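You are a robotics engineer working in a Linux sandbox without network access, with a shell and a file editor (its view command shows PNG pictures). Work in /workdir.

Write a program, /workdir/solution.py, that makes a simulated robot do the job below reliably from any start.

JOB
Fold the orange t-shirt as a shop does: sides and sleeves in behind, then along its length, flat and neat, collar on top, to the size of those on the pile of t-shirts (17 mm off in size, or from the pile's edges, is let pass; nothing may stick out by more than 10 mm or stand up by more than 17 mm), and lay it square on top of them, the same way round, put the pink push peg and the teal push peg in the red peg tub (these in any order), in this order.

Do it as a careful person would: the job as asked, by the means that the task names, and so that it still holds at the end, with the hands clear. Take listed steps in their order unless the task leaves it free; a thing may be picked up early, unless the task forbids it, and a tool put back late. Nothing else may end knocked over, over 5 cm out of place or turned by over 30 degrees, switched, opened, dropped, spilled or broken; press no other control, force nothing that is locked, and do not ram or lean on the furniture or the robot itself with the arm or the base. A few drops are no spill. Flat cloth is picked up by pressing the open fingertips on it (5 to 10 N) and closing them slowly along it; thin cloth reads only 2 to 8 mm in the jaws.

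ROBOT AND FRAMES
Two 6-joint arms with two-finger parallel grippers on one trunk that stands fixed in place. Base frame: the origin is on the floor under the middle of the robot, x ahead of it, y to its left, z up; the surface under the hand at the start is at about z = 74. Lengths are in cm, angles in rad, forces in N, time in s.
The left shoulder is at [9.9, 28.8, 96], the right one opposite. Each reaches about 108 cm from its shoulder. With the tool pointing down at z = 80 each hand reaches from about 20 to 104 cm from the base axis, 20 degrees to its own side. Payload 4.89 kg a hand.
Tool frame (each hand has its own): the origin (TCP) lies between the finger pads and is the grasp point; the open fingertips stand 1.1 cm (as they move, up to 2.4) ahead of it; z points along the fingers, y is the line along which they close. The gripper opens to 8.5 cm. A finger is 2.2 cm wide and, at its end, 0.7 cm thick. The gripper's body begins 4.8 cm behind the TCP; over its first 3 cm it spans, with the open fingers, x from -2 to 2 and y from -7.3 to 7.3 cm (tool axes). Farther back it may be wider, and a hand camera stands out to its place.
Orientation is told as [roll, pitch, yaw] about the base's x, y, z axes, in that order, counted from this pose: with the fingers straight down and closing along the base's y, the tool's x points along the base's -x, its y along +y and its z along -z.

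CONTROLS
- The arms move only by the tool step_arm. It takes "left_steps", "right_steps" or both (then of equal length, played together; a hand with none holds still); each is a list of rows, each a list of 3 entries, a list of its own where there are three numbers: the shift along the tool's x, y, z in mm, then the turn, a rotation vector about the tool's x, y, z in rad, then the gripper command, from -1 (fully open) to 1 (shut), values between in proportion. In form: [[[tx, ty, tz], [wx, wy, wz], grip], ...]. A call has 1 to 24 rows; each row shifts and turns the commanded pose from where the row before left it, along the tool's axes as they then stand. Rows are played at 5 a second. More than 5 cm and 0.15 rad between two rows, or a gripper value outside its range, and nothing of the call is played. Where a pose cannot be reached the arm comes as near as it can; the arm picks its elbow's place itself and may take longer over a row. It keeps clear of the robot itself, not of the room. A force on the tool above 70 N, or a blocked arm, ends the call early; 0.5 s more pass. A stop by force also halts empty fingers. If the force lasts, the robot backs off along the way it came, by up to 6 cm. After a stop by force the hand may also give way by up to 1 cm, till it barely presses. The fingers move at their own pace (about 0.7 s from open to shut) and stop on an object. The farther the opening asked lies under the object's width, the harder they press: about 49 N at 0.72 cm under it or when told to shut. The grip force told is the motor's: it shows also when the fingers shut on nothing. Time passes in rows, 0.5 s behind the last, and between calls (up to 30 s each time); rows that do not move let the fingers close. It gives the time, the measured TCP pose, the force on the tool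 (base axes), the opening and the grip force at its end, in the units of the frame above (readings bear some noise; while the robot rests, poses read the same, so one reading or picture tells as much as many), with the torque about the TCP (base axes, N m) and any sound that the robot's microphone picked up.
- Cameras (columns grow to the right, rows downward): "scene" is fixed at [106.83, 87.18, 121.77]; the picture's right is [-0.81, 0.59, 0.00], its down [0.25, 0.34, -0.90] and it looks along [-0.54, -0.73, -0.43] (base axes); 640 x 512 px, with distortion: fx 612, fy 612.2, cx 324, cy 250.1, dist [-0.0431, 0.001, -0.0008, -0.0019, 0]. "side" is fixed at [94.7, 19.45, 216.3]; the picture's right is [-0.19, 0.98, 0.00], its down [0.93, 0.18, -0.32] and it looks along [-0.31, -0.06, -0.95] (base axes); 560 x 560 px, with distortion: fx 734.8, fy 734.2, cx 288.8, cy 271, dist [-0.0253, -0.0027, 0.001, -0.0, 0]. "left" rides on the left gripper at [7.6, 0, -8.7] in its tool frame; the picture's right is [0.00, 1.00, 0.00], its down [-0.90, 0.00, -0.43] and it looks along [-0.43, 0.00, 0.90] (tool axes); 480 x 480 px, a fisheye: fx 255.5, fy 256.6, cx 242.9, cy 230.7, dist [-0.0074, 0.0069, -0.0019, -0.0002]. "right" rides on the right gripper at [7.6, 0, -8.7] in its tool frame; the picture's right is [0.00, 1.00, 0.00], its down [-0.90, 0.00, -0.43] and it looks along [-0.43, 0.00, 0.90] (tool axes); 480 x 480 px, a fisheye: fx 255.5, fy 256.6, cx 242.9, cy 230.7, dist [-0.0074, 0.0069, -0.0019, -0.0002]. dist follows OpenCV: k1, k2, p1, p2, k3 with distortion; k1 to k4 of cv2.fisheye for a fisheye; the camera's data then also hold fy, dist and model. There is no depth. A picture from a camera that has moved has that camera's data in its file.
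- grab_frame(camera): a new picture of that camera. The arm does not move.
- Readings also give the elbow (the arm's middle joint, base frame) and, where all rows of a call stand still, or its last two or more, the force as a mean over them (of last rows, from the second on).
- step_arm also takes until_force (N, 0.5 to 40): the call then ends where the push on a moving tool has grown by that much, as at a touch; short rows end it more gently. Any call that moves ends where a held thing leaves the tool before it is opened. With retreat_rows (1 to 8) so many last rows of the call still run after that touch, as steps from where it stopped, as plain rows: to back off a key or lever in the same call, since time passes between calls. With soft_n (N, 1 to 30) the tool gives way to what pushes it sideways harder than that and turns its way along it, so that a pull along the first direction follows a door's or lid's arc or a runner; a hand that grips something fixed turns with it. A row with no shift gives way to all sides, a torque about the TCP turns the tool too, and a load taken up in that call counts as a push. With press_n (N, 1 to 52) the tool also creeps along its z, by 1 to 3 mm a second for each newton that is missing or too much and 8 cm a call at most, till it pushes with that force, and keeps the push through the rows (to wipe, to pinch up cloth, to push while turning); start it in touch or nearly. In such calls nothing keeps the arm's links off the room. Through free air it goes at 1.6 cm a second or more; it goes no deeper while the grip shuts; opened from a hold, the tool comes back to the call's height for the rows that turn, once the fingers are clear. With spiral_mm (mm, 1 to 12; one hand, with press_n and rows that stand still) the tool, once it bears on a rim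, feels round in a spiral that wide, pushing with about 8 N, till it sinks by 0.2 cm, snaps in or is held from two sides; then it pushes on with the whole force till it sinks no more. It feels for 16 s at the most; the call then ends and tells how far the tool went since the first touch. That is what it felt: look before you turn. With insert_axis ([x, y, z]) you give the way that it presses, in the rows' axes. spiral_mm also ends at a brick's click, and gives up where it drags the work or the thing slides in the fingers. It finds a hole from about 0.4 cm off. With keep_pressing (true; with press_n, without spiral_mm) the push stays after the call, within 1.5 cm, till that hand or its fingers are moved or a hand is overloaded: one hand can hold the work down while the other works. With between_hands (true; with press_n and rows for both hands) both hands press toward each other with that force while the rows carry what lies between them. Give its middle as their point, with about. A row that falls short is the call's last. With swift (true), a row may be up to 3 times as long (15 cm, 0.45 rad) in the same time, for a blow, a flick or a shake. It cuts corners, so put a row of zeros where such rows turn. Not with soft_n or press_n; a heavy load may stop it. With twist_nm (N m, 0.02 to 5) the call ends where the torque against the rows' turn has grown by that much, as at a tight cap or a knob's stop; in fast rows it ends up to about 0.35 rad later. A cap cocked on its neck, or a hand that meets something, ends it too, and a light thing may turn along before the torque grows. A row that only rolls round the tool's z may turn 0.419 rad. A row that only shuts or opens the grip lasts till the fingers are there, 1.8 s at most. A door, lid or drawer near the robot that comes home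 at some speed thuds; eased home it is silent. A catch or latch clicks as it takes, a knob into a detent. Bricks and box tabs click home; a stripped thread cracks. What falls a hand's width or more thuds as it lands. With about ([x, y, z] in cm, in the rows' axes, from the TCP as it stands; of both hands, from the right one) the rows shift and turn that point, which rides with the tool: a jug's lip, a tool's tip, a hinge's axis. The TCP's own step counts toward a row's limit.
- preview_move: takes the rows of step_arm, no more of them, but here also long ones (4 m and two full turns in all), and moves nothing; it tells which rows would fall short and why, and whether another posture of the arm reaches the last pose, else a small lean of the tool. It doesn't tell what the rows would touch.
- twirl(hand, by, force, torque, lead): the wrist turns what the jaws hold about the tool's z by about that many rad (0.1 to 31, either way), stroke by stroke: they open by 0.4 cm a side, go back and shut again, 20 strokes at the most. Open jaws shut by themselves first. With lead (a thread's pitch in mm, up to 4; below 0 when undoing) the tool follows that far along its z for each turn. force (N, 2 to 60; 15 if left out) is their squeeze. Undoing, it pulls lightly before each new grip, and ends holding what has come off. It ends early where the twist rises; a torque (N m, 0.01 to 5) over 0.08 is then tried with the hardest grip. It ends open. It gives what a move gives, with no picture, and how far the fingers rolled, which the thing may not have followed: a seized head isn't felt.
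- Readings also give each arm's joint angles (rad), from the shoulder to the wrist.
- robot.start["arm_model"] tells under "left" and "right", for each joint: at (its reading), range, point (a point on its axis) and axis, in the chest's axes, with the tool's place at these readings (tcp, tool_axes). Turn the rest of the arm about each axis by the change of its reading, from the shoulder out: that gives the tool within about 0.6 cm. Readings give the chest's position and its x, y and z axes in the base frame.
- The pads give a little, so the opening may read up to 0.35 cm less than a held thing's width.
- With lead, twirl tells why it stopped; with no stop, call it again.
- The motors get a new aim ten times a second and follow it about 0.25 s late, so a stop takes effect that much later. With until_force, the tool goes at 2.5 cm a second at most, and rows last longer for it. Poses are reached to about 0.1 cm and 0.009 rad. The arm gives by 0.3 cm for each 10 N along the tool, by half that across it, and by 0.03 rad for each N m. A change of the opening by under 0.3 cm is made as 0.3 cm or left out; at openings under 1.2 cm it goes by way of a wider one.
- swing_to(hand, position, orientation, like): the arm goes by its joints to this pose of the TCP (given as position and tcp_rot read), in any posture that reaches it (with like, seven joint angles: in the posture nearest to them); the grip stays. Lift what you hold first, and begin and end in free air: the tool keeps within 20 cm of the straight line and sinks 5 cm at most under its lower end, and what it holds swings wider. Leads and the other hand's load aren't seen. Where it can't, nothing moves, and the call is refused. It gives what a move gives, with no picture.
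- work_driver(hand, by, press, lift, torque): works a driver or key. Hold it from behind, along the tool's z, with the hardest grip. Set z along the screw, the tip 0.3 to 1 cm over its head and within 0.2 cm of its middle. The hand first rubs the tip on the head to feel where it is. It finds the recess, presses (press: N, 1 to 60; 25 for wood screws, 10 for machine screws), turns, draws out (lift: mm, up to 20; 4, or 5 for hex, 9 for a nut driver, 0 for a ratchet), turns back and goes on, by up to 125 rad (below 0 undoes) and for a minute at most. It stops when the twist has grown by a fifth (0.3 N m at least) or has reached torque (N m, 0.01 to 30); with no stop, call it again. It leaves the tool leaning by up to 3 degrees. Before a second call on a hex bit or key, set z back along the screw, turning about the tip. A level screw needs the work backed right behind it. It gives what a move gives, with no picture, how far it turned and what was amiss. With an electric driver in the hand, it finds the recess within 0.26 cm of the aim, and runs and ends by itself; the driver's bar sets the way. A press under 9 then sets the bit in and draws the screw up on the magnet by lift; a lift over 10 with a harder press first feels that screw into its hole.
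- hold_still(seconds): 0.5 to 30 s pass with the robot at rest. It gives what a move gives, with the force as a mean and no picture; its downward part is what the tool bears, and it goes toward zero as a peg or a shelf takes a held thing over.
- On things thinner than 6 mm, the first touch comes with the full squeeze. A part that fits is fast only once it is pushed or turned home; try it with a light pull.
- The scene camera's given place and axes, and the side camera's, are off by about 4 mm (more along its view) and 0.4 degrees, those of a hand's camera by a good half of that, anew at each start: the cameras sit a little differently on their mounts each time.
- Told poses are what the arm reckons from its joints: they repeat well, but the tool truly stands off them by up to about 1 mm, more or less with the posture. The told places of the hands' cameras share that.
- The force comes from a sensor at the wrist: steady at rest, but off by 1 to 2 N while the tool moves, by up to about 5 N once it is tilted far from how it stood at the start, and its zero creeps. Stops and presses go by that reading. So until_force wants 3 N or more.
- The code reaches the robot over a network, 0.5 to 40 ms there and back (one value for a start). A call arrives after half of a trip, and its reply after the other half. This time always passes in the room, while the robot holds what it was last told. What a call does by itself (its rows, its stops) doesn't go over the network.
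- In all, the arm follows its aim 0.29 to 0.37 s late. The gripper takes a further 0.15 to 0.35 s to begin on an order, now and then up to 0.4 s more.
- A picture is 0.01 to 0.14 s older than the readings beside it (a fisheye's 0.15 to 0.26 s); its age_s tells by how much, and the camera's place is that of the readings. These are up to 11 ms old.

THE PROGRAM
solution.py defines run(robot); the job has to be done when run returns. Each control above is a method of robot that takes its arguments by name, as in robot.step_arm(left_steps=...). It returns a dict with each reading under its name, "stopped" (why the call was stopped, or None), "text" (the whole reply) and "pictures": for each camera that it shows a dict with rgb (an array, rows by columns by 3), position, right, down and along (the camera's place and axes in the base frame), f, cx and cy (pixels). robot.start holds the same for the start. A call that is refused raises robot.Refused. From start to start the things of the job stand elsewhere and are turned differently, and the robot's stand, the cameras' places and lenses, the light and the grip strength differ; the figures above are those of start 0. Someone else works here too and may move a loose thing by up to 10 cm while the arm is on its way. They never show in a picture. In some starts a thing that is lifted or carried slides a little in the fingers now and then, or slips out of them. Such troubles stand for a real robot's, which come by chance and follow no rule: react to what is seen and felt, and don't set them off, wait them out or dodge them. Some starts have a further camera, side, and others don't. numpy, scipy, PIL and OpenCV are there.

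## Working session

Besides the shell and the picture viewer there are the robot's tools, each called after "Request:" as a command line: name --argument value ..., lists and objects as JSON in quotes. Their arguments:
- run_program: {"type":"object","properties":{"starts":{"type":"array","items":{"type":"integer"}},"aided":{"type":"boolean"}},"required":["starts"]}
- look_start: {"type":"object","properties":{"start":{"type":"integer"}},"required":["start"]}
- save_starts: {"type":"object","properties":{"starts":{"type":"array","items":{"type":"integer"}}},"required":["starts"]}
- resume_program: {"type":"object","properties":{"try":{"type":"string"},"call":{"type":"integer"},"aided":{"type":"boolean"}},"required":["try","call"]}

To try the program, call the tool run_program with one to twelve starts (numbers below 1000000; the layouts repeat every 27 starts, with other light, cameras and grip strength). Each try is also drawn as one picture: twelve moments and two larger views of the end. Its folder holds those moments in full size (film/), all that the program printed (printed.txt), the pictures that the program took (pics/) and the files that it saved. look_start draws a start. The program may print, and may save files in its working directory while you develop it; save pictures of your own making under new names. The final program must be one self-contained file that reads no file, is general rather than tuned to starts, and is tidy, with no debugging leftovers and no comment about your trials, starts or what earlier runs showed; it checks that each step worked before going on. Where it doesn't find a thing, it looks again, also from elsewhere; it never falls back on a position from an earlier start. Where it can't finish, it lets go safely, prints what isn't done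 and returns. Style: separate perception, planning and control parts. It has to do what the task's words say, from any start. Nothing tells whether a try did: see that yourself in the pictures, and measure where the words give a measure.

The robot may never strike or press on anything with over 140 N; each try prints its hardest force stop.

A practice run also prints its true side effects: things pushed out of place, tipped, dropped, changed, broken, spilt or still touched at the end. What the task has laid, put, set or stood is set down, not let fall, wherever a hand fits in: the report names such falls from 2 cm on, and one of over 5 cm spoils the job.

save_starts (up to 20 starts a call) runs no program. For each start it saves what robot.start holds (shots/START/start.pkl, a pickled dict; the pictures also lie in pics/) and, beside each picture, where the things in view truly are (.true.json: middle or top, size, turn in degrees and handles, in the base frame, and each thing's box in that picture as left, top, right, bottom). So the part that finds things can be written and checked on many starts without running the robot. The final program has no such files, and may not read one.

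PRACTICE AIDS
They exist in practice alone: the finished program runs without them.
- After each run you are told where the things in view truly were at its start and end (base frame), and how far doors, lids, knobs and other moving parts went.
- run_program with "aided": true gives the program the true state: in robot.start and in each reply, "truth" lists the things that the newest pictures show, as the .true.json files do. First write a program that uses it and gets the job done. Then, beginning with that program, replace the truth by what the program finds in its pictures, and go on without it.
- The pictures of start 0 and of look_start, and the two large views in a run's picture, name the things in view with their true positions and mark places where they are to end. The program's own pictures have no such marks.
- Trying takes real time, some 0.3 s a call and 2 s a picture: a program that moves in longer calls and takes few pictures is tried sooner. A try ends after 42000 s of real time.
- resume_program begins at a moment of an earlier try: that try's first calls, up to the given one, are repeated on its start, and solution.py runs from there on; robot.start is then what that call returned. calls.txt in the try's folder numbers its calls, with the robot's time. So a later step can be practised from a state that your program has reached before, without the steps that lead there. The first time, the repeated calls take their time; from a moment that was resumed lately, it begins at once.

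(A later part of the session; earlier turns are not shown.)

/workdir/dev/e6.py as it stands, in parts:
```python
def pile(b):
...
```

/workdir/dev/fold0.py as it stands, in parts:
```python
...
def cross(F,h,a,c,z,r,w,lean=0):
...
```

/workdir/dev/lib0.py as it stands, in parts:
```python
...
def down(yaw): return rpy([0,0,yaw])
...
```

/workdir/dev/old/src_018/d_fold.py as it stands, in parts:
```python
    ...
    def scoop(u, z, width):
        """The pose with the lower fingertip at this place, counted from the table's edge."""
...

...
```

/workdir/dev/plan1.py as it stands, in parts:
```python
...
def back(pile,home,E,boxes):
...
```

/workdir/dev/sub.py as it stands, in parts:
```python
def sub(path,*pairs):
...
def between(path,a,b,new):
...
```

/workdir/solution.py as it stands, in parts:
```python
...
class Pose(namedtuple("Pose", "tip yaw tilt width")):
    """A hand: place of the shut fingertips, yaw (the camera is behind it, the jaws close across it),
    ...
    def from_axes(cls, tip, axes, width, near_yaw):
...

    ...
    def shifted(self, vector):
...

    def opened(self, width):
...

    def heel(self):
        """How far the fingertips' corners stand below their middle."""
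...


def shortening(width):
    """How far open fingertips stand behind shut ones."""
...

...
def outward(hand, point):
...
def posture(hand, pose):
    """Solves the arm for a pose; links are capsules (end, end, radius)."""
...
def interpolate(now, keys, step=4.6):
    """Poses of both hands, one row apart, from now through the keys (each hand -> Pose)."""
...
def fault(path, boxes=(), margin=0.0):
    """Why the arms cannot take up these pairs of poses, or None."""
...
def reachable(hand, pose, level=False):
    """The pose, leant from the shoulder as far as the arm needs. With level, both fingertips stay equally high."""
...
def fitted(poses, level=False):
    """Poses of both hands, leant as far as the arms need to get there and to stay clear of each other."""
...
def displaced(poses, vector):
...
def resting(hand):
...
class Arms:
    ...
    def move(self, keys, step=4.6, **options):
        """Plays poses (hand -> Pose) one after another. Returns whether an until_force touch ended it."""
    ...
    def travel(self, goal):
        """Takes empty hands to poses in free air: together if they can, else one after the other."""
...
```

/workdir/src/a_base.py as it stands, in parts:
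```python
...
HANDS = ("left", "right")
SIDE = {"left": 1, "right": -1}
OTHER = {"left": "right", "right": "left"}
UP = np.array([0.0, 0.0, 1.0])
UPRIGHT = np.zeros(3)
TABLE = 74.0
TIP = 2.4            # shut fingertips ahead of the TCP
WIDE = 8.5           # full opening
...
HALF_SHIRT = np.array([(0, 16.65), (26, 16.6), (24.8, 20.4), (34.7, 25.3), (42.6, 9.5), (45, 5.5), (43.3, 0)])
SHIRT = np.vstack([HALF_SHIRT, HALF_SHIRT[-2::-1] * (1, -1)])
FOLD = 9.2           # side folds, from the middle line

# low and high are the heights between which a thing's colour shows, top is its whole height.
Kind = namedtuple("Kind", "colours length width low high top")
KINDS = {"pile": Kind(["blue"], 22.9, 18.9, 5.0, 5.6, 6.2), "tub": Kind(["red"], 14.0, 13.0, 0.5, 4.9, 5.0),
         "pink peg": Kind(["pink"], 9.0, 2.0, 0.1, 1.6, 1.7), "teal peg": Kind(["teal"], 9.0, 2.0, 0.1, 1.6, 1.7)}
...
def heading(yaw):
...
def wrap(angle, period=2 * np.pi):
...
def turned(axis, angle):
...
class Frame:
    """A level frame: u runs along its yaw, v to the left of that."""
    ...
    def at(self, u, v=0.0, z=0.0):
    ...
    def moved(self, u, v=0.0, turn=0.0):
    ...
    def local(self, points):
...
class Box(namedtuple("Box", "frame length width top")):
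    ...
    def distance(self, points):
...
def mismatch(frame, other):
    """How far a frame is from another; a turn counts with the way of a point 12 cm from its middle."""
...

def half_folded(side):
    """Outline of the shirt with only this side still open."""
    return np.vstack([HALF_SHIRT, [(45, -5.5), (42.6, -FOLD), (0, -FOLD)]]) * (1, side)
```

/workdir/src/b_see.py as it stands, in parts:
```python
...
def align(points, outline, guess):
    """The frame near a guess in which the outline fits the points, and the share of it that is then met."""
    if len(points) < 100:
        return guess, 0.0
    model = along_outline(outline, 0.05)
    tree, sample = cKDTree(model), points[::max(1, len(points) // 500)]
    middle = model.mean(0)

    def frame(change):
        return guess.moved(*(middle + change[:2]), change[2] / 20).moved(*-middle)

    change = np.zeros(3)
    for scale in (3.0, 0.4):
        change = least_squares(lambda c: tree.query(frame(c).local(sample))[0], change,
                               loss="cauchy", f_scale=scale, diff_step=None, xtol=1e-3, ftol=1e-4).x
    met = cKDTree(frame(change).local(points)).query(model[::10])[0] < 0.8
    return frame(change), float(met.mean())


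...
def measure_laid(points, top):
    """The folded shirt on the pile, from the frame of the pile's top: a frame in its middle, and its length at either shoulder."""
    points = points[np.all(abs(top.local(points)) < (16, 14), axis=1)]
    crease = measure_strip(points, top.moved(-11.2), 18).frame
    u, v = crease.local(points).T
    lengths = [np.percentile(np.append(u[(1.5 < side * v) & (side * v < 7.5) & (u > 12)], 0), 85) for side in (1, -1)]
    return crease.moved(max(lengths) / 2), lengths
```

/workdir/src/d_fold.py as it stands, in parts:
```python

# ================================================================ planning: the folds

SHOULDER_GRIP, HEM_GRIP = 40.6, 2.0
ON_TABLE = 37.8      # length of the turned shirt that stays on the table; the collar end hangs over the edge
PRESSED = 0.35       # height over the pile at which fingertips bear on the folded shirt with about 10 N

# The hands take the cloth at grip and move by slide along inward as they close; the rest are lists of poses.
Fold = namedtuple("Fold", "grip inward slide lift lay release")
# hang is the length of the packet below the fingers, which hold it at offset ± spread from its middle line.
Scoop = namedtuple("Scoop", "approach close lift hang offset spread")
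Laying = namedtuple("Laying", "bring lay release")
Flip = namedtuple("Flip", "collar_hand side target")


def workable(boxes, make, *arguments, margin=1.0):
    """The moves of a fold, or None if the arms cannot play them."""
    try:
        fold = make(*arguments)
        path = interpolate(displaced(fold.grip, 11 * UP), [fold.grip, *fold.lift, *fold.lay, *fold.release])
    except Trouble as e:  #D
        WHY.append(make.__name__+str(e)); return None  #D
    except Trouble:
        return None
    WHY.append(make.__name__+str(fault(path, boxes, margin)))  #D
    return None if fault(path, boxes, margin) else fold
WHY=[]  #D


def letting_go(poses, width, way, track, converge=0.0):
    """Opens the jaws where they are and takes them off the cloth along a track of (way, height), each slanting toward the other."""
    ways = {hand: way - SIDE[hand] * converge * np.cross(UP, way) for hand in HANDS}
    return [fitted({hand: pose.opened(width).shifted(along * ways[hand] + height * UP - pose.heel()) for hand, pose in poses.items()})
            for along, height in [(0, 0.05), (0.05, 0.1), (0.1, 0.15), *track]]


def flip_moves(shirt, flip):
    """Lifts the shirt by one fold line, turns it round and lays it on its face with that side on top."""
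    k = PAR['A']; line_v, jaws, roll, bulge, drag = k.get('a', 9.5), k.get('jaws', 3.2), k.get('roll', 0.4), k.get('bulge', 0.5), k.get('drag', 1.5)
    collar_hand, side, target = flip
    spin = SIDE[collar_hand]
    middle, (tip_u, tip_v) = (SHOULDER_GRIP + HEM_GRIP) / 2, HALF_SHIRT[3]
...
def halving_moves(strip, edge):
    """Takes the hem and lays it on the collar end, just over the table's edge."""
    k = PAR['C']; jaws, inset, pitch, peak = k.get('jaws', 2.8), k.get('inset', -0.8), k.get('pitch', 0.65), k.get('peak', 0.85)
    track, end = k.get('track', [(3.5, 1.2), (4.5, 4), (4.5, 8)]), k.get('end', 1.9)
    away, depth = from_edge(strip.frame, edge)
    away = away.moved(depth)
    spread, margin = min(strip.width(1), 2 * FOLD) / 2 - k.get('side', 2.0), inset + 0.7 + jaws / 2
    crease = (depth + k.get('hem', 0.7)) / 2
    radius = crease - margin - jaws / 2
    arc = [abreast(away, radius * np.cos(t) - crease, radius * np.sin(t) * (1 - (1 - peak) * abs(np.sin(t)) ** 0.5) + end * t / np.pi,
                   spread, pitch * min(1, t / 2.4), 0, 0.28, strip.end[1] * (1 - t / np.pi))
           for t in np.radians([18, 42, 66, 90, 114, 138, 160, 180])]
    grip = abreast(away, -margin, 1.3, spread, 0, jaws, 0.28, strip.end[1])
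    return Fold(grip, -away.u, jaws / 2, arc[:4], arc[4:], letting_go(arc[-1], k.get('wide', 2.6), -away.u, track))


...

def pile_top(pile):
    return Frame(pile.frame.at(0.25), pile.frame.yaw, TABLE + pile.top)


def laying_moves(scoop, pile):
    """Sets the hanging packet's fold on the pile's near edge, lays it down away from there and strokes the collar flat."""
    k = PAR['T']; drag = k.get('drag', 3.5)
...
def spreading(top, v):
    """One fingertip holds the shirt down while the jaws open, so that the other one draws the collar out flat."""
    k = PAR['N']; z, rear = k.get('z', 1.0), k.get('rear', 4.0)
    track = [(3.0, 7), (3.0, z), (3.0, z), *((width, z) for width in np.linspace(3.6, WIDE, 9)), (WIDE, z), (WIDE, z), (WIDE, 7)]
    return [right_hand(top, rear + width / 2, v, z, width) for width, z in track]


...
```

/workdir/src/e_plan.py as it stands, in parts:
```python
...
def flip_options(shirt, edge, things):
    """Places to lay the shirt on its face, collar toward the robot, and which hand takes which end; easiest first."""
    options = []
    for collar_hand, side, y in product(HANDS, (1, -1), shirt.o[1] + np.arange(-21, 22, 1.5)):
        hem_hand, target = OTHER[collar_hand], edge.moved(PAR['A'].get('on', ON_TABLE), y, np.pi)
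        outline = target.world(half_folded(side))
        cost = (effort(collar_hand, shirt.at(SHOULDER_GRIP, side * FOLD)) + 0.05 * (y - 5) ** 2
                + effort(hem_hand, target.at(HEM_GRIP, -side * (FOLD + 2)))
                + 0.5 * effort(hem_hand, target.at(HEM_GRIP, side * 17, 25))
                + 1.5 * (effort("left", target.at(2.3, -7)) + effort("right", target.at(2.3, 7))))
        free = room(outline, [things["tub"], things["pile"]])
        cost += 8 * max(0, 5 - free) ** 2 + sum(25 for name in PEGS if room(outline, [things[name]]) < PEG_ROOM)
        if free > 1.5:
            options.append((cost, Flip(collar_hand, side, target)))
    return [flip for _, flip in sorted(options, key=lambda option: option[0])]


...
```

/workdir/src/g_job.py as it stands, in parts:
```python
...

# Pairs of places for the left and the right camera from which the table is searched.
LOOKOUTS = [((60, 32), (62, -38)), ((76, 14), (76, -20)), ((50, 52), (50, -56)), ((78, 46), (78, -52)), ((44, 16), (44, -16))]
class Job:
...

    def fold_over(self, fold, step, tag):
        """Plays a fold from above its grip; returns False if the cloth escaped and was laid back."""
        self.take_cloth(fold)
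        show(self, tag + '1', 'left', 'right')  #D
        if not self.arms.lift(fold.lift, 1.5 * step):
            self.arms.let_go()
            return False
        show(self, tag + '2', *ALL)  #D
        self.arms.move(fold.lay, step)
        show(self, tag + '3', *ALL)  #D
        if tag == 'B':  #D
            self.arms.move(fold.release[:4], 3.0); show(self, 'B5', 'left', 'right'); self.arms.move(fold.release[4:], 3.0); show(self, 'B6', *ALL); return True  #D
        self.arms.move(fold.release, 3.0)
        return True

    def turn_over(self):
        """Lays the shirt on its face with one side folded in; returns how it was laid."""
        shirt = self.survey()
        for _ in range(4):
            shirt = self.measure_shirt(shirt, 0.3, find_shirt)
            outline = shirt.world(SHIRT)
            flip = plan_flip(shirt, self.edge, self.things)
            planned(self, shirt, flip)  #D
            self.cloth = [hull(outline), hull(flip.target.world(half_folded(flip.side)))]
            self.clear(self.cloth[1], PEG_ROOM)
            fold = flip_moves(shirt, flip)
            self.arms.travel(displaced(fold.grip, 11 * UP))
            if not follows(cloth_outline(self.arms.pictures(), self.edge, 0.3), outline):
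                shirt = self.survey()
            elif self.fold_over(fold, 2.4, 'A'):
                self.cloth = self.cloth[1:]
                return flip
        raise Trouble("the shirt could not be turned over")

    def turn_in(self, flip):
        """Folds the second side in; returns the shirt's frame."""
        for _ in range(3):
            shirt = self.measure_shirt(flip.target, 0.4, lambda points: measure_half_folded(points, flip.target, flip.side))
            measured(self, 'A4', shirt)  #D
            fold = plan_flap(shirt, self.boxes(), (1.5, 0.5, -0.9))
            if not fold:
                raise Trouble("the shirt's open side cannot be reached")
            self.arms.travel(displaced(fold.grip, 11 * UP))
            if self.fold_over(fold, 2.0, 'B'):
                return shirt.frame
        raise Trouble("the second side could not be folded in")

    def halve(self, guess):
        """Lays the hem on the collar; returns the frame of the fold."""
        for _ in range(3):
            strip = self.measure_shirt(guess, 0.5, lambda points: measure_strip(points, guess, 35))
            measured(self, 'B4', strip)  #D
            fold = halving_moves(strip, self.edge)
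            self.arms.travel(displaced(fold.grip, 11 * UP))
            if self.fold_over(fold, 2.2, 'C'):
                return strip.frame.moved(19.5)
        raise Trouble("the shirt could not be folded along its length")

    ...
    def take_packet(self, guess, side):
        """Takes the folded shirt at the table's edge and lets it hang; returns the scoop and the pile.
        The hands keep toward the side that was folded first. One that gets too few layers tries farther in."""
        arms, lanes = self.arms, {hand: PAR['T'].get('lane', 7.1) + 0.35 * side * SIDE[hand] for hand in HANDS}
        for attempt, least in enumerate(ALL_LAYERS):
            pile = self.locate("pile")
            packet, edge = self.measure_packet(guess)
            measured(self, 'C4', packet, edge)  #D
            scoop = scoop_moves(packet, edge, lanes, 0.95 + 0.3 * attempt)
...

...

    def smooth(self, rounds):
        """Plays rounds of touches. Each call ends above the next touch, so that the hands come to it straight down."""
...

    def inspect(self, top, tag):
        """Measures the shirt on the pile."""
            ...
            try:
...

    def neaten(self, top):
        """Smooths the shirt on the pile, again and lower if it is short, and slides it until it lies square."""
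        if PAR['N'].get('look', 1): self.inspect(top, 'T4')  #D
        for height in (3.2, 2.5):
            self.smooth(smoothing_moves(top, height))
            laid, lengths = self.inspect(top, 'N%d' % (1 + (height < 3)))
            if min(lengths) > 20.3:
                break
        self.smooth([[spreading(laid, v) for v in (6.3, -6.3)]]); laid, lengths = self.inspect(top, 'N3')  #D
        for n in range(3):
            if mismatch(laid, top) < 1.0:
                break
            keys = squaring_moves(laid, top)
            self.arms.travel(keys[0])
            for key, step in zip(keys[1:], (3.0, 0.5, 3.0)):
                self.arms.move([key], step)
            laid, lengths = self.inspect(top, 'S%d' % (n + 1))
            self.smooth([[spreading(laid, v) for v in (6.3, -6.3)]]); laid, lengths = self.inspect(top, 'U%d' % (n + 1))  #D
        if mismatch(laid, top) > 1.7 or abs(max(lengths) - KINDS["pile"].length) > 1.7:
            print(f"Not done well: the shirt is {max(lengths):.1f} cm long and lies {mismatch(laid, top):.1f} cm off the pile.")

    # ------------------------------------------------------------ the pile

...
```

View /workdir/view/a.jpg

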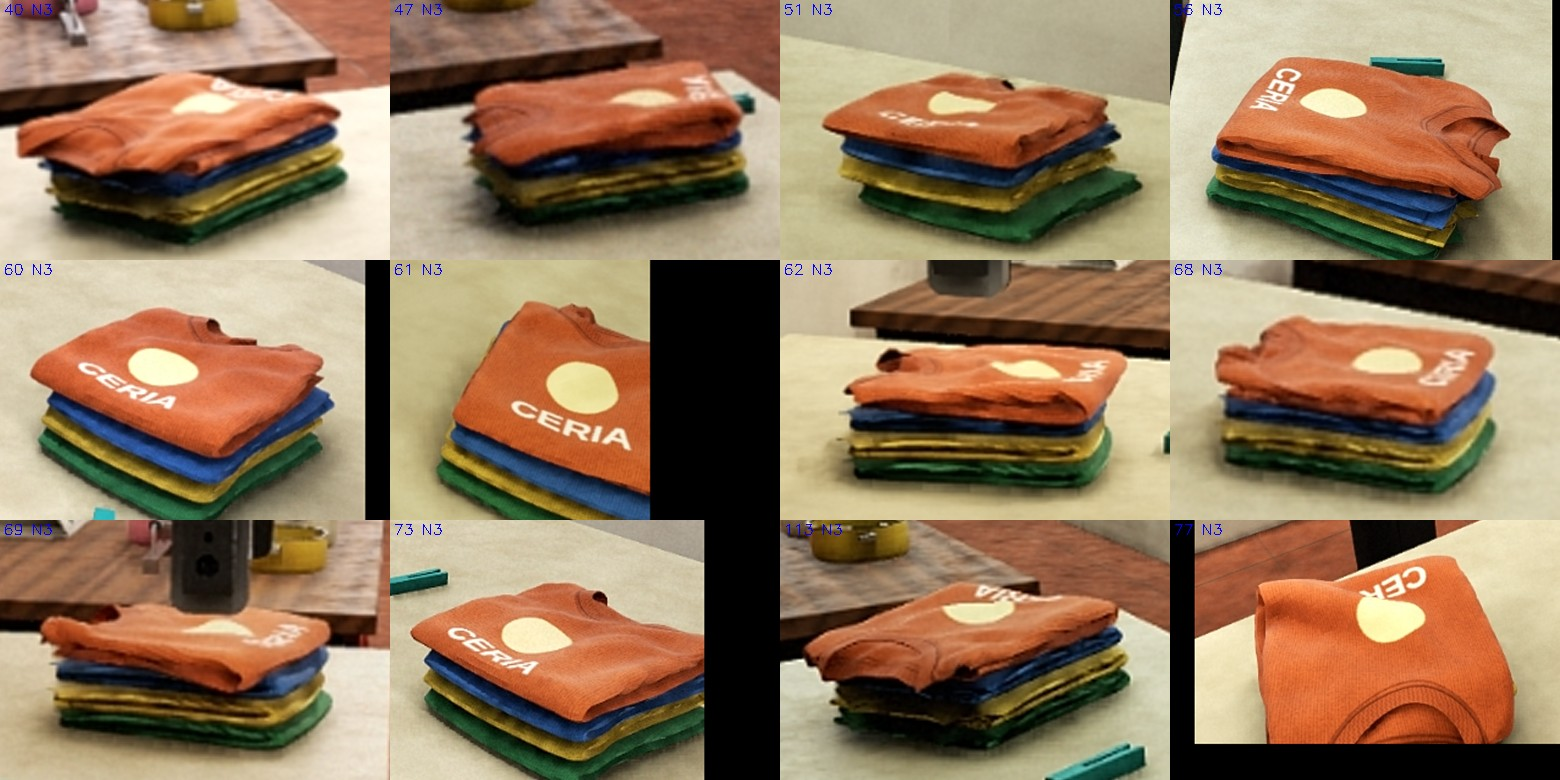

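```bash
cd /workdir && cp -r src dev/old/src_023 && cp dev/fake3.py dev/old/fake3_dev.py && PYTHONPATH=dev python3 - <<'E'
from sub import *
# reference dev build with the chosen numbers
sub('src/d_fold.py','ON_TABLE = 37.8','ON_TABLE = 37.3',"k.get('hem', 0.7)","k.get('hem', 0.6)","k.get('z', 1.0)","k.get('z', 0.8)")
sub('src/g_job.py',"""            self.smooth([[spreading(laid, v) for v in (6.3, -6.3)]]); laid, lengths = self.inspect(top, 'U%d' % (n + 1))  #D
""","")
E
dev/build.sh && cp solution.py /tmp/ref_dev.py && cp -r src dev/old/src_023b
mkdir -p fin && for f in a_base b_see c_arm d_fold e_plan f_arms g_job; do grep -v '#D$' src/$f.py > fin/$f.py; done
PYTHONPATH=dev python3 - <<'E'
from sub import *
open('fin/d_fold.py','w').write('''

# ================================================================ planning: the folds

SHOULDER_GRIP, HEM_GRIP = 40.6, 2.0      # where the first fold line is taken, counted from the hem
ON_TABLE = 37.3      # length of the turned shirt that stays on the table; the collar end hangs over the edge
HEM_OVERHANG = 0.6   # how far the hem is laid over that edge
PINCH = 2.8          # opening from which an edge of the cloth is pinched

# The hands take the cloth at grip and move by slide along inward as they close; the rest are lists of poses.
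Fold = namedtuple("Fold", "grip inward slide lift lay release")
# The hand that takes the shoulder, the side (1 or -1) that is folded first, and the frame in which the shirt is laid.
Flip = namedtuple("Flip", "collar_hand side target")


def workable(boxes, make, *arguments, margin=1.0):
    """The moves of a fold, or None if the arms cannot play them."""
    try:
        fold = make(*arguments)
        path = interpolate(displaced(fold.grip, HOVER), [fold.grip, *fold.lift, *fold.lay, *fold.release])
    except Trouble:
        return None
    return None if fault(path, boxes, margin) else fold


def letting_go(poses, width, way, track, converge=0.0):
    """Opens the jaws where they are and takes them off the cloth along a track of (way, height).
    With converge, the hands slant toward each other."""
    ways = {hand: way - SIDE[hand] * converge * np.cross(UP, way) for hand in HANDS}
    return [fitted({hand: pose.opened(width).shifted(along * ways[hand] + height * UP - pose.heel())
                    for hand, pose in poses.items()})
            for along, height in [(0, 0.05), (0.05, 0.1), (0.1, 0.15), *track]]


def flip_moves(shirt, flip):
    """Lifts the shirt by one fold line, turns it round and lays it on its face with that side on top."""
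    collar_hand, side, target = flip
    line_v, taper, jaws = 9.5, 0.025, 3.2    # the fold line's place and slant, and the opening for a pinch on it
    drag = 1.5                               # how far the lower sleeve is drawn over the table to stretch it
    spin = SIDE[collar_hand]
    middle, (cuff_u, cuff_v) = (SHOULDER_GRIP + HEM_GRIP) / 2, HALF_SHIRT[3]
    shirt = shirt.moved(middle, side * line_v, side * taper).moved(-middle, -side * line_v)
    first, last, unturned = shirt.yaw, wrap(target.yaw - np.pi) + spin * np.pi, 0.25 * spin
    length = cuff_v + line_v - jaws / 2

    def both(pivot, yaw, z, trail=0.0, width=0.0, splay=0.0):
        """The hands on the fold line, given by its point level with the cuff."""
        line = Frame(pivot, yaw)
        tilt = side * trail * line.v
        collar = Pose(line.at(SHOULDER_GRIP - cuff_u, 0, z), yaw - spin * np.pi, tilt - splay * line.u, width)
        hem = Pose(line.at(HEM_GRIP - cuff_u, 0, z), yaw, tilt, width)
        return fitted({collar_hand: collar, OTHER[collar_hand]: hem}, width > 0)

    lift = [both(shirt.at(cuff_u - back, side * (line_v - inward)), first, z) for back, inward, z in ((0, 2, 7), (1, 8, 20))]
    hung = shirt.at(middle - 3, side * (line_v - 12))
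    landing = target.at(cuff_u, side * (cuff_v + drag + 1)) - (cuff_u - middle) * heading(last - unturned)
    for t in np.linspace(0, 1, 9):
        yaw = first + (last - unturned - first) * t
        centre = hung + (landing - hung) * t ** 2 - (4 * np.sin(np.pi * t), 0, 0)
        lift.append(both(centre + (cuff_u - middle) * heading(yaw), yaw, length + 2, splay=0.3 * t))
    lay = []
    for t in (0, 0.12, 0.25, 0.42, 0.6, 0.8, 0.92, 1):
        lead = 0.5 * np.sin(np.pi * t) ** 0.7
        across = cuff_v - length * t - lead + drag * (1 - t) + 0.4 * t
        lay.append(both(target.at(cuff_u, side * across), last - unturned * max(0, 0.8 - t / 0.3),
                        length * (1 - t) + lead / 2 + 1.3 * t, 0.4 * t ** 2, splay=0.3 * (1 - t / 2)))
    grip = both(shirt.at(cuff_u, side * line_v), first, 0.6, 0, jaws)
    return Fold(grip, -side * shirt.v, 0.0, lift, lay, letting_go(lay[-1], 2.2, -side * target.v, [(1.6, 2.5), (2, 8)]))


def flap_moves(shirt, hem_hand):
    """Takes the open side by its hem corner and its cuff and turns it over onto the back."""
    frame, side, taken = shirt.frame, shirt.side, PINCH / 2
    cuff_u, cuff_v = frame.local(shirt.cuff.at(side * 2.5, -taken))
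    # For each hand: its place (u, v), the slant of the cloth's edge there, and the v about which it swings.
    holds = {hem_hand: (2.2, shirt.hem - taken, 0.0, FOLD - 1.2),
             OTHER[hem_hand]: (cuff_u, side * cuff_v, wrap(shirt.cuff.yaw - frame.yaw, np.pi), FOLD + 0.4)}

    def both(out, up, z, trail, width=0.0):
        """The hands on their arcs; out and up are shares of each arc's radius."""
        poses = {}
        for hand, (u, v, slant, hinge) in holds.items():
            radius = v - taken - hinge
            tip = frame.at(u, side * (hinge + out * radius + (taken if width else 0)), 0.9 * up * radius + z)
            poses[hand] = Pose(tip, wrap(frame.yaw - np.pi) + slant * out, side * trail * frame.v, width)
        return fitted(poses, width > 0)

    lift = [both(0.85, 0.45, 0.3, 0.05), both(0.45, 0.85, 0.5, 0.15), both(0, 1, 0.8, 0.3)]
    lay = [both(-0.45, 0.75, 1.0, 0.5), both(-0.8, 0.35, 1.1, 0.5), both(-1, 0, 1.3, 0.5)]
    release = letting_go(lay[-1], 2.6, -side * frame.v, [(4.5, 1.2), (5.5, 4), (5.5, 8)])
    return Fold(both(1, 0, 0.6, 0, PINCH), -side * frame.v, taken, lift, lay, release)


def plan_flap(shirt, boxes, margins):
    """The moves that turn the open side in, with the first of these margins that can be kept, or None."""
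    hands = sorted(HANDS, key=lambda hand: distance(hand, shirt.frame.at(2, shirt.side * 10)))
    folds = (workable(boxes, flap_moves, shirt, hand, margin=margin) for margin in margins for hand in hands)
    return next(filter(None, folds), None)


def abreast(frame, u, z, spread, pitch=0.0, width=0.0, lean=0.2, skew=0.0):
    """Both hands side by side across a frame that points away from the robot, cameras outward.
    They pitch with the fingers toward u, and lean with the fingers toward each other."""
    poses = {}
    for hand, side in SIDE.items():
        yaw = frame.yaw - side * np.pi / 2
        axes = turned(frame.v, -pitch) @ turned(frame.u, -side * lean) @ Pose(None, yaw, UPRIGHT, width).axes()
        poses[hand] = Pose.from_axes(frame.at(u + skew * side * spread, side * spread, z), axes, width, yaw)
    return fitted(poses, width > 0 and pitch == 0)


def from_edge(frame, edge):
    """For a frame that points at the robot: one on the table's edge that points back at it, and the way between them."""
    away = Frame(frame.o, wrap(frame.yaw - np.pi))
    depth = edge.local(away.o)[0] / (away.u @ edge.u)
    return away.moved(-depth), depth


def halving_moves(strip, edge):
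    """Takes the hem and lays it on the collar end, just over the table's edge."""
    away, depth = from_edge(strip.frame, edge)
    hem, skew = away.moved(depth), strip.end[1]
    spread, inset, lean = min(strip.width(1), 2 * FOLD) / 2 - 2.0, 1.3, 0.28
    crease = (depth + HEM_OVERHANG) / 2
    radius = crease - inset - PINCH / 2
    arc = []
    for t in np.radians([18, 42, 66, 90, 114, 138, 160, 180]):
        z = radius * np.sin(t) * (1 - 0.15 * abs(np.sin(t)) ** 0.5) + 1.9 * t / np.pi
        arc.append(abreast(hem, radius * np.cos(t) - crease, z, spread, 0.65 * min(1, t / 2.4), 0, lean, skew * (1 - t / np.pi)))
    release = letting_go(arc[-1], 2.6, -hem.u, [(3.5, 1.2), (4.5, 4), (4.5, 8)])
    return Fold(abreast(hem, -inset, 1.3, spread, 0, PINCH, lean, skew), -hem.u, PINCH / 2, arc[:4], arc[4:], release)


# ================================================================ planning: the folded shirt

LANE = 7.1           # where the hands take the packet, from its middle line
PRESSED = 0.35       # height over the pile at which fingertips bear on the folded shirt with about 10 N

# hang is the length of the packet below the fingers, which hold it at spread to either side of offset.
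Scoop = namedtuple("Scoop", "approach close lift hang offset spread")
Laying = namedtuple("Laying", "bring lay release")


def scoop_moves(packet, edge, lanes, bite):
    """Takes all layers of the packet where they overhang the table's edge, and lifts it until it hangs.
    Each hand comes along its lane (hand -> distance from the middle line) and reaches over the edge by bite."""
    offset, spread = (lanes["left"] - lanes["right"]) / 2, (lanes["left"] + lanes["right"]) / 2
    away, depth = from_edge(packet.frame.moved(0, -offset), edge)
    skew, hang, lean = np.tan(away.yaw - edge.yaw), depth - bite - 0.85, 0.29 + 0.065 * (LANE - spread)

    def jaws(u, z, width):
        """The poses with the lower fingertips at this place, counted from the table's edge."""
        return {hand: pose.shifted(pose.axes() @ (0, np.sign(pose.axes()[2, 1]) * width / 2, shortening(width)))
                for hand, pose in abreast(away, u, z, spread, pitch, width, lean, skew).items()}

    for pitch in np.arange(0.9, 0.5, -0.02):
        approach = [jaws(u, z, WIDE) for u, z in ((-5.5, 0), (-4.2, -3.0), (-2.2, -3.0), (-0.9, -2.0))]
        if all(posture(hand, pose).trunk_gap > 0.4 for poses in approach for hand, pose in poses.items()):
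            break
    close = [jaws(-0.6, -0.9, 6.5), jaws(-0.5, 0.5, 4.2), jaws(bite / 2 - 0.2, 0.7, 2.4), jaws(bite, 0.7, 1.2)]
    close += [jaws(bite, 0.7, 0.0)] * 3
    lift = [abreast(away, depth - hang * np.cos(t), 0.7 + hang * np.sin(t), spread, pitch * (1 - t / 1.9), 0, lean)
            for t in (0.3, 0.7, 1.1, 1.5)]
    lift.append(abreast(away, depth, hang + KINDS["pile"].top + 4, spread, 0.15, 0, lean))
    return Scoop(approach, close, lift, hang, offset, spread)


def laying_moves(scoop, pile):
    """Sets the hanging packet's fold on the pile's near edge, lays it down away from there and draws the collar out."""
    near, hang, spread = pile_top(pile).moved(-HALF_PACKET, scoop.offset), scoop.hang, scoop.spread
    radius = hang - 3.5      # the rest lies down on the pile first, so that the fold does not slip off
    lay = [abreast(near, -2.5, radius + 0.5, spread, 0.1)]
    lay += [abreast(near, radius * np.cos(t) - 0.5, radius * np.sin(t) + 1.2 * np.cos(t), spread)
            for t in np.radians([80, 62, 44, 26, 12])]
    lay.append(abreast(near, hang - 0.6, 1.3, spread))
    release = letting_go(lay[-1], 3.4, near.u, [(4.0, 1.4), (5.2, 1.0), (5.2, -0.2), (5.2, 4), (4.5, 9)], 0.35)
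    return Laying([abreast(near, -4.5, hang + 4, spread, 0.15)], lay, release)


def both_hands(frame, u, v, z, width=WIDE):
    """Both hands to either side of a frame's middle line, with their fingertips at this height."""
    return abreast(frame, u, z - shortening(width), v, 0, width)


def right_hand(frame, u, v, z, width=WIDE):
    """The right hand alone, with its fingertips at this place."""
    pose = Pose(frame.at(u, v, z - shortening(width)), frame.yaw + np.pi / 2, UPRIGHT, width)
    return {"right": reachable("right", pose, True)}


def stroke(top, fingers, v, height):
    """Strokes a collar that stands up over to its side, at this height, and presses it down."""
    track = [(0.5, 11), (0.5, height + 0.4), (6.5, height), *[(8.6, height - 0.4)] * 3, *[(8.6, PRESSED)] * 2, (8.6, 7)]
    return [fingers(top, u, v, z, 1.4) for u, z in track]


def pat(top, fingers, u, v):
    """Presses straight down, so that nothing is dragged along."""
    return [fingers(top, u, v, z) for z in (7, PRESSED, PRESSED, 7)]


def spreading(laid, v):
    """One fingertip holds the shirt down while the jaws open, so that the other one draws a shoulder out flat."""
    widths = [3.0, 3.0, *np.linspace(3.6, WIDE, 9), WIDE, WIDE]
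    track = [(widths[0], 7), *((width, 0.8) for width in widths), (WIDE, 7)]
    return [right_hand(laid, 4.0 + width / 2, v, z, width) for width, z in track]


def smoothing_moves(top, height):
    """Two rounds of touches that flatten the shirt on the pile, of both hands and of one; each begins and ends in the air."""
    middle = (4.8, 0), (1.6, 0), (-1.6, 2.3), (-1.6, -2.3), (-4.8, -2.3), (-4.8, 2.3)
    return [[stroke(top, both_hands, 6.0, height), *(pat(top, both_hands, u, 6.8) for u in (4.8, 1.6, -1.6, -4.8))],
            [stroke(top, right_hand, 0, height), *(pat(top, right_hand, u, v) for u, v in middle)]]


def squaring_moves(laid, top):
    """The fingertips of both hands bear on the folded shirt and slide it to the middle of the pile's top.
    They go a little farther, since the cloth gives."""
    way, turn = laid.local(top.o), wrap(top.yaw - laid.yaw)
    goal = laid.moved(*(way + np.clip(0.6 * way, -0.8, 0.8)), turn + np.clip(turn, -0.09, 0.09))
    return [both_hands(frame, 0, 6.5, z) for frame, z in ((laid, 9), (laid, PRESSED), (goal, PRESSED), (goal, 9))]
''')
sub('fin/a_base.py','''FOLD = 9.2           # side folds, from the middle line
''','''FOLD = 9.2           # side folds, from the middle line
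HALF_PACKET = 11.2   # from the middle of the folded shirt to its fold
''','''UPRIGHT = np.zeros(3)
''','''UPRIGHT = np.zeros(3)
HOVER = 11 * UP      # from a grip to where the hands wait above it
''','''def half_folded(side):''','''def pile_top(pile):
    """The frame in which the folded shirt is to lie."""
    return Frame(pile.frame.at(0.25), pile.frame.yaw, TABLE + pile.top)


def half_folded(side):''')
sub('fin/b_see.py','top.moved(-11.2)','top.moved(-HALF_PACKET)','f_scale=scale, diff_step=None,','f_scale=scale,')
sub('fin/e_plan.py',"PAR['A'].get('on', ON_TABLE)",'ON_TABLE')
s=open('fin/g_job.py').read().replace('11 * UP','HOVER'); open('fin/g_job.py','w').write(s)
sub('fin/g_job.py','def fold_over(self, fold, step, tag):','def fold_over(self, fold, step):',"2.4, 'A')","2.4)","2.0, 'B')","2.0)","2.2, 'C')","2.2)",
"PAR['T'].get('lane', 7.1)",'LANE','def inspect(self, top, tag):','def inspect(self, top):')
between('fin/g_job.py','    def neaten(self, top):','    # ------------------------------------------------------------ the pile','''    def neaten(self, top):
        """Smooths the shirt on the pile, again and lower if it is short, and slides it until it lies square."""
        for height in (3.2, 2.5):
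            for touches in smoothing_moves(top, height):
                self.touch(touches)
            laid, lengths = self.inspect(top)
            if min(lengths) > 2 * HALF_PACKET - 2.1:
                break
        self.touch([spreading(laid, v) for v in (6.3, -6.3)])
        laid, lengths = self.inspect(top)
        for _ in range(3):
            if mismatch(laid, top) < 1.0:
                break
            keys = squaring_moves(laid, top)
            self.arms.travel(keys[0])
            for key, step in zip(keys[1:], (3.0, 0.5, 3.0)):
                self.arms.move([key], step)
            laid, lengths = self.inspect(top)
        if max(mismatch(laid, top), abs(max(lengths) - KINDS["pile"].length)) > TOLERANCE:
            print(f"Not done well: the shirt is {max(lengths):.1f} cm long and lies {mismatch(laid, top):.1f} cm off the pile.")

''')
between('fin/g_job.py','    def smooth(self, rounds):','    def inspect(','''    def touch(self, touches):
        """Plays some touches. Each call ends above the next touch, so that the hands come to it straight down."""
        self.arms.travel({"left": resting("left"), **touches[0][0]})
        for index, keys in enumerate(touches):
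            self.arms.move(keys[1:] + [following[0] for following in touches[index + 1:index + 2]], 3.0)

''')
sub('fin/g_job.py','''# Pairs of places for''','''TOLERANCE = 1.7      # how far the shirt may be off the pile's size and place
# Pairs of places for''')
E
cat fin/[a-g]_*.py > /tmp/fin.py; python3 -m py_compile /tmp/fin.py; python3 -m pyflakes /tmp/fin.py 2>&1 | head; awk 'length>130{print FILENAME": "FNR": "length}' fin/*.py; grep -n "PAR\|log(\|show(\|WHY" /tmp/fin.py; cat fin/g_job.py | sed -n 1,215p
```

```text
1509 solution.py
python3.13: No module named pyflakes
fin/b_see.py: 154: 131
fin/b_see.py: 208: 131
fin/e_plan.py: 40: 133
fin/f_arms.py: 85: 143
fin/f_arms.py: 87: 151
fin/g_job.py: 81: 132
759:SPARE_REACH = 2.5    # what the left hand can do beyond its easy reach
820:    while out_of_reach(pile) > SPARE_REACH:
1320:        self.slide_pile(out_of_reach, SPARE_REACH, [packet])


# ================================================================ control: the job

TOLERANCE = 1.7      # how far the shirt may be off the pile's size and place
# Pairs of places for the left and the right camera from which the table is searched.
LOOKOUTS = [((60, 32), (62, -38)), ((76, 14), (76, -20)), ((50, 52), (50, -56)), ((78, 46), (78, -52)), ((44, 16), (44, -16))]


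class Job:
    """The steps of the job, each checked before the next one."""

    def __init__(self, robot):
        self.arms = Arms(robot)
        self.edge = None
        self.things = {}
        self.cloth = []          # outlines of the table's parts that the shirt takes or will take
        self.home = None         # where the pile stood before it was pushed
        self.kinds = dict(KINDS)
        self.doubted = {}        # where things were last missed

    def boxes(self, *left_out):
        return [box for name, box in self.things.items() if name not in left_out]

    # ------------------------------------------------------------ looking

    def look(self, points, height=26.0):
        """Pictures from above these points (hand -> place)."""
        poses = {hand: vantage(hand, point, height) for hand, point in points.items()}
        self.arms.travel(fitted(poses) if len(poses) == 2 else poses)
        pictures = self.arms.pictures(points)
        for name, last in self.things.items():
            with suppress(Trouble):
                box = self.find(pictures, name)
                if displacement(box, last) > 3:
                    self.things[name] = box
        return pictures

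    def find(self, pictures, name):
        box = find_box(pictures, self.edge, name, self.kinds[name])
        if name in self.things and box.width > 0.75 * box.length:
            last = self.things[name].frame.yaw
            return box._replace(frame=Frame(box.frame.o, last + wrap(box.frame.yaw - last, np.pi / 2)))
        return box

    def search(self, finder):
        """What a finder makes of pictures of the table, taken from more and more places until it succeeds."""
        pictures = []
        for points in LOOKOUTS:
            pictures += self.look(dict(zip(HANDS, points)), 32)
            try:
                return finder(pictures)
            except Trouble as trouble:
                problem = trouble
        raise problem

    def survey(self):
        """Finds the table's edge, all loose things and the shirt."""
        def finder(pictures):
            self.edge = table_edge(pictures)
            self.things = {name: find_box(pictures, self.edge, name, kind) for name, kind in KINDS.items()}
            return find_shirt(cloth_outline(pictures, self.edge, 0.3))
        return self.search(finder)

    def locate(self, name):
        """Looks closely at a thing where it was last seen, and for it if it is no longer there."""
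        for _ in range(3):
            place = self.things[name].frame.o
            try:
                box = self.find(self.look({nearer_hand(place): place}, 22 + 1.5 * self.kinds[name].top), name)
            except Trouble:
                box = self.search(partial(self.find, name=name))
            self.things[name] = box
            if np.linalg.norm(box.frame.o - place) < 5:
                break
        return box

    def has_moved(self, name, hand):
        """Whether this hand's camera misses a thing where it was found, unless it has been found there twice."""
        box, doubted = self.things[name], self.doubted.get(name)
        if shows(self.arms.pictures([hand])[0], self.edge, self.kinds[name], box) or (doubted and displacement(box, doubted) < 1.5):
            return False
        self.doubted[name] = box
        return True

    def measure_shirt(self, guess, height, measure):
        """Measures the shirt's outline with both cameras; if that fails, also from other places."""
        ends = sorted((guess.at(12), guess.at(33)), key=lambda point: point[0])
        far = min(HANDS, key=lambda hand: self.arms.pose(OTHER[hand]).tip[0])
        for back, apart, above in ((6, 9, 26), (2, 15, 32)):
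            points = {hand: end + (-back, SIDE[hand] * apart, 0) for hand, end in zip((OTHER[far], far), ends)}
            try:
                return measure(cloth_outline(self.look(points, above), self.edge, height))
            except Trouble as trouble:
                problem = trouble
        raise problem

    # ------------------------------------------------------------ the shirt

    def take_cloth(self, fold):
        """Pinches the cloth with both hands; a hand that gets none tries again farther in."""
        arms, hands = self.arms, HANDS
        arms.move([fold.grip])
        for attempt in (1, 2, 3):
            arms.pinch(hands, fold.slide * fold.inward, 5.5 + 1.5 * attempt)
            hands = [hand for hand in hands if arms.opening(hand) < CLOTH]
            if not hands:
                return
            again = {hand: fold.grip[hand].shifted(0.6 * attempt * fold.inward) for hand in hands}
            arms.move([{hand: arms.pose(hand).shifted(2 * UP) for hand in hands},
                       {hand: pose.shifted(2 * UP) for hand, pose in again.items()}, again])
        raise Trouble("the cloth could not be pinched")

    def fold_over(self, fold, step):
        """Plays a fold from above its grip; returns False if the cloth escaped and was laid back."""
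        self.take_cloth(fold)
        if not self.arms.lift(fold.lift, 1.5 * step):
            self.arms.let_go()
            return False
        self.arms.move(fold.lay, step)
        self.arms.move(fold.release, 3.0)
        return True

    def turn_over(self):
        """Lays the shirt on its face with one side folded in; returns how it was laid."""
        shirt = self.survey()
        for _ in range(4):
            shirt = self.measure_shirt(shirt, 0.3, find_shirt)
            outline = shirt.world(SHIRT)
            flip = plan_flip(shirt, self.edge, self.things)
            self.cloth = [hull(outline), hull(flip.target.world(half_folded(flip.side)))]
            self.clear(self.cloth[1], PEG_ROOM)
            fold = flip_moves(shirt, flip)
            self.arms.travel(displaced(fold.grip, HOVER))
            if not follows(cloth_outline(self.arms.pictures(), self.edge, 0.3), outline):
                shirt = self.survey()
            elif self.fold_over(fold, 2.4):
                self.cloth = self.cloth[1:]
                return flip
        raise Trouble("the shirt could not be turned over")

    def turn_in(self, flip):
        """Folds the second side in; returns the shirt's frame."""
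        for _ in range(3):
            shirt = self.measure_shirt(flip.target, 0.4, lambda points: measure_half_folded(points, flip.target, flip.side))
            fold = plan_flap(shirt, self.boxes(), (1.5, 0.5, -0.9))
            if not fold:
                raise Trouble("the shirt's open side cannot be reached")
            self.arms.travel(displaced(fold.grip, HOVER))
            if self.fold_over(fold, 2.0):
                return shirt.frame
        raise Trouble("the second side could not be folded in")

    def halve(self, guess):
        """Lays the hem on the collar; returns the frame of the fold."""
        for _ in range(3):
            strip = self.measure_shirt(guess, 0.5, lambda points: measure_strip(points, guess, 35))
            fold = halving_moves(strip, self.edge)
            self.arms.travel(displaced(fold.grip, HOVER))
            if self.fold_over(fold, 2.2):
                return strip.frame.moved(19.5)
        raise Trouble("the shirt could not be folded along its length")

    def measure_packet(self, guess):
        for hand, height in product(sorted(HANDS, key=lambda hand: distance(hand, guess.o)), (24, 32)):
            pictures = self.look({hand: guess.at(12)}, height)
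            try:
                return measure_strip(cloth_outline(pictures, self.edge, 1.2, True), guess, 15), table_edge(pictures)
            except Trouble as trouble:
                problem = trouble
        raise problem

    def take_packet(self, guess, side):
        """Takes the folded shirt at the table's edge and lets it hang; returns the scoop and the pile.
        The hands keep toward the side that was folded first. One that gets too few layers tries farther in."""
        arms, lanes = self.arms, {hand: LANE + 0.35 * side * SIDE[hand] for hand in HANDS}
        for attempt, least in enumerate(ALL_LAYERS):
            pile = self.locate("pile")
            packet, edge = self.measure_packet(guess)
            scoop = scoop_moves(packet, edge, lanes, 0.95 + 0.3 * attempt)
            arms.travel(displaced(scoop.approach[0], HOVER))
            arms.move(scoop.approach, 3.0)
            arms.move(scoop.close, 1.0)
            thin = [hand for hand in HANDS if arms.opening(hand) < least]
            if not thin and arms.lift(scoop.lift, 3.2):
                return scoop, pile
            arms.move([*scoop.close[2::-1], *scoop.approach[::-1]], 1.5)
            lanes.update({hand: max(lanes[hand] - 0.8, 5.8) for hand in thin})
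        raise Trouble("the folded shirt could not be taken up")

    def lay_on_pile(self, scoop, pile):
        """Lays the hanging shirt on the pile; returns the pile."""
        arms = self.arms
        arms.loads = dict.fromkeys(HANDS, CLOTH)
        arms.move(laying_moves(scoop, pile).bring, 3.2)
        with suppress(Trouble):
            seen = self.find(arms.pictures(), "pile")
            if displacement(seen, pile) > 2.5:
                pile = self.things["pile"] = seen
        laying = laying_moves(scoop, pile)
        arms.move(laying.bring, 3.2)
        arms.loads = {}
        arms.move(laying.lay, 2.2)
        arms.move(laying.release, 3.0)
        self.cloth, self.kinds["pile"] = [], TOPPED_PILE
        return pile

    def touch(self, touches):
        """Plays some touches. Each call ends above the next touch, so that the hands come to it straight down."""
        self.arms.travel({"left": resting("left"), **touches[0][0]})
        for index, keys in enumerate(touches):
            self.arms.move(keys[1:] + [following[0] for following in touches[index + 1:index + 2]], 3.0)

    def inspect(self, top):
        """Measures the shirt on the pile."""
```

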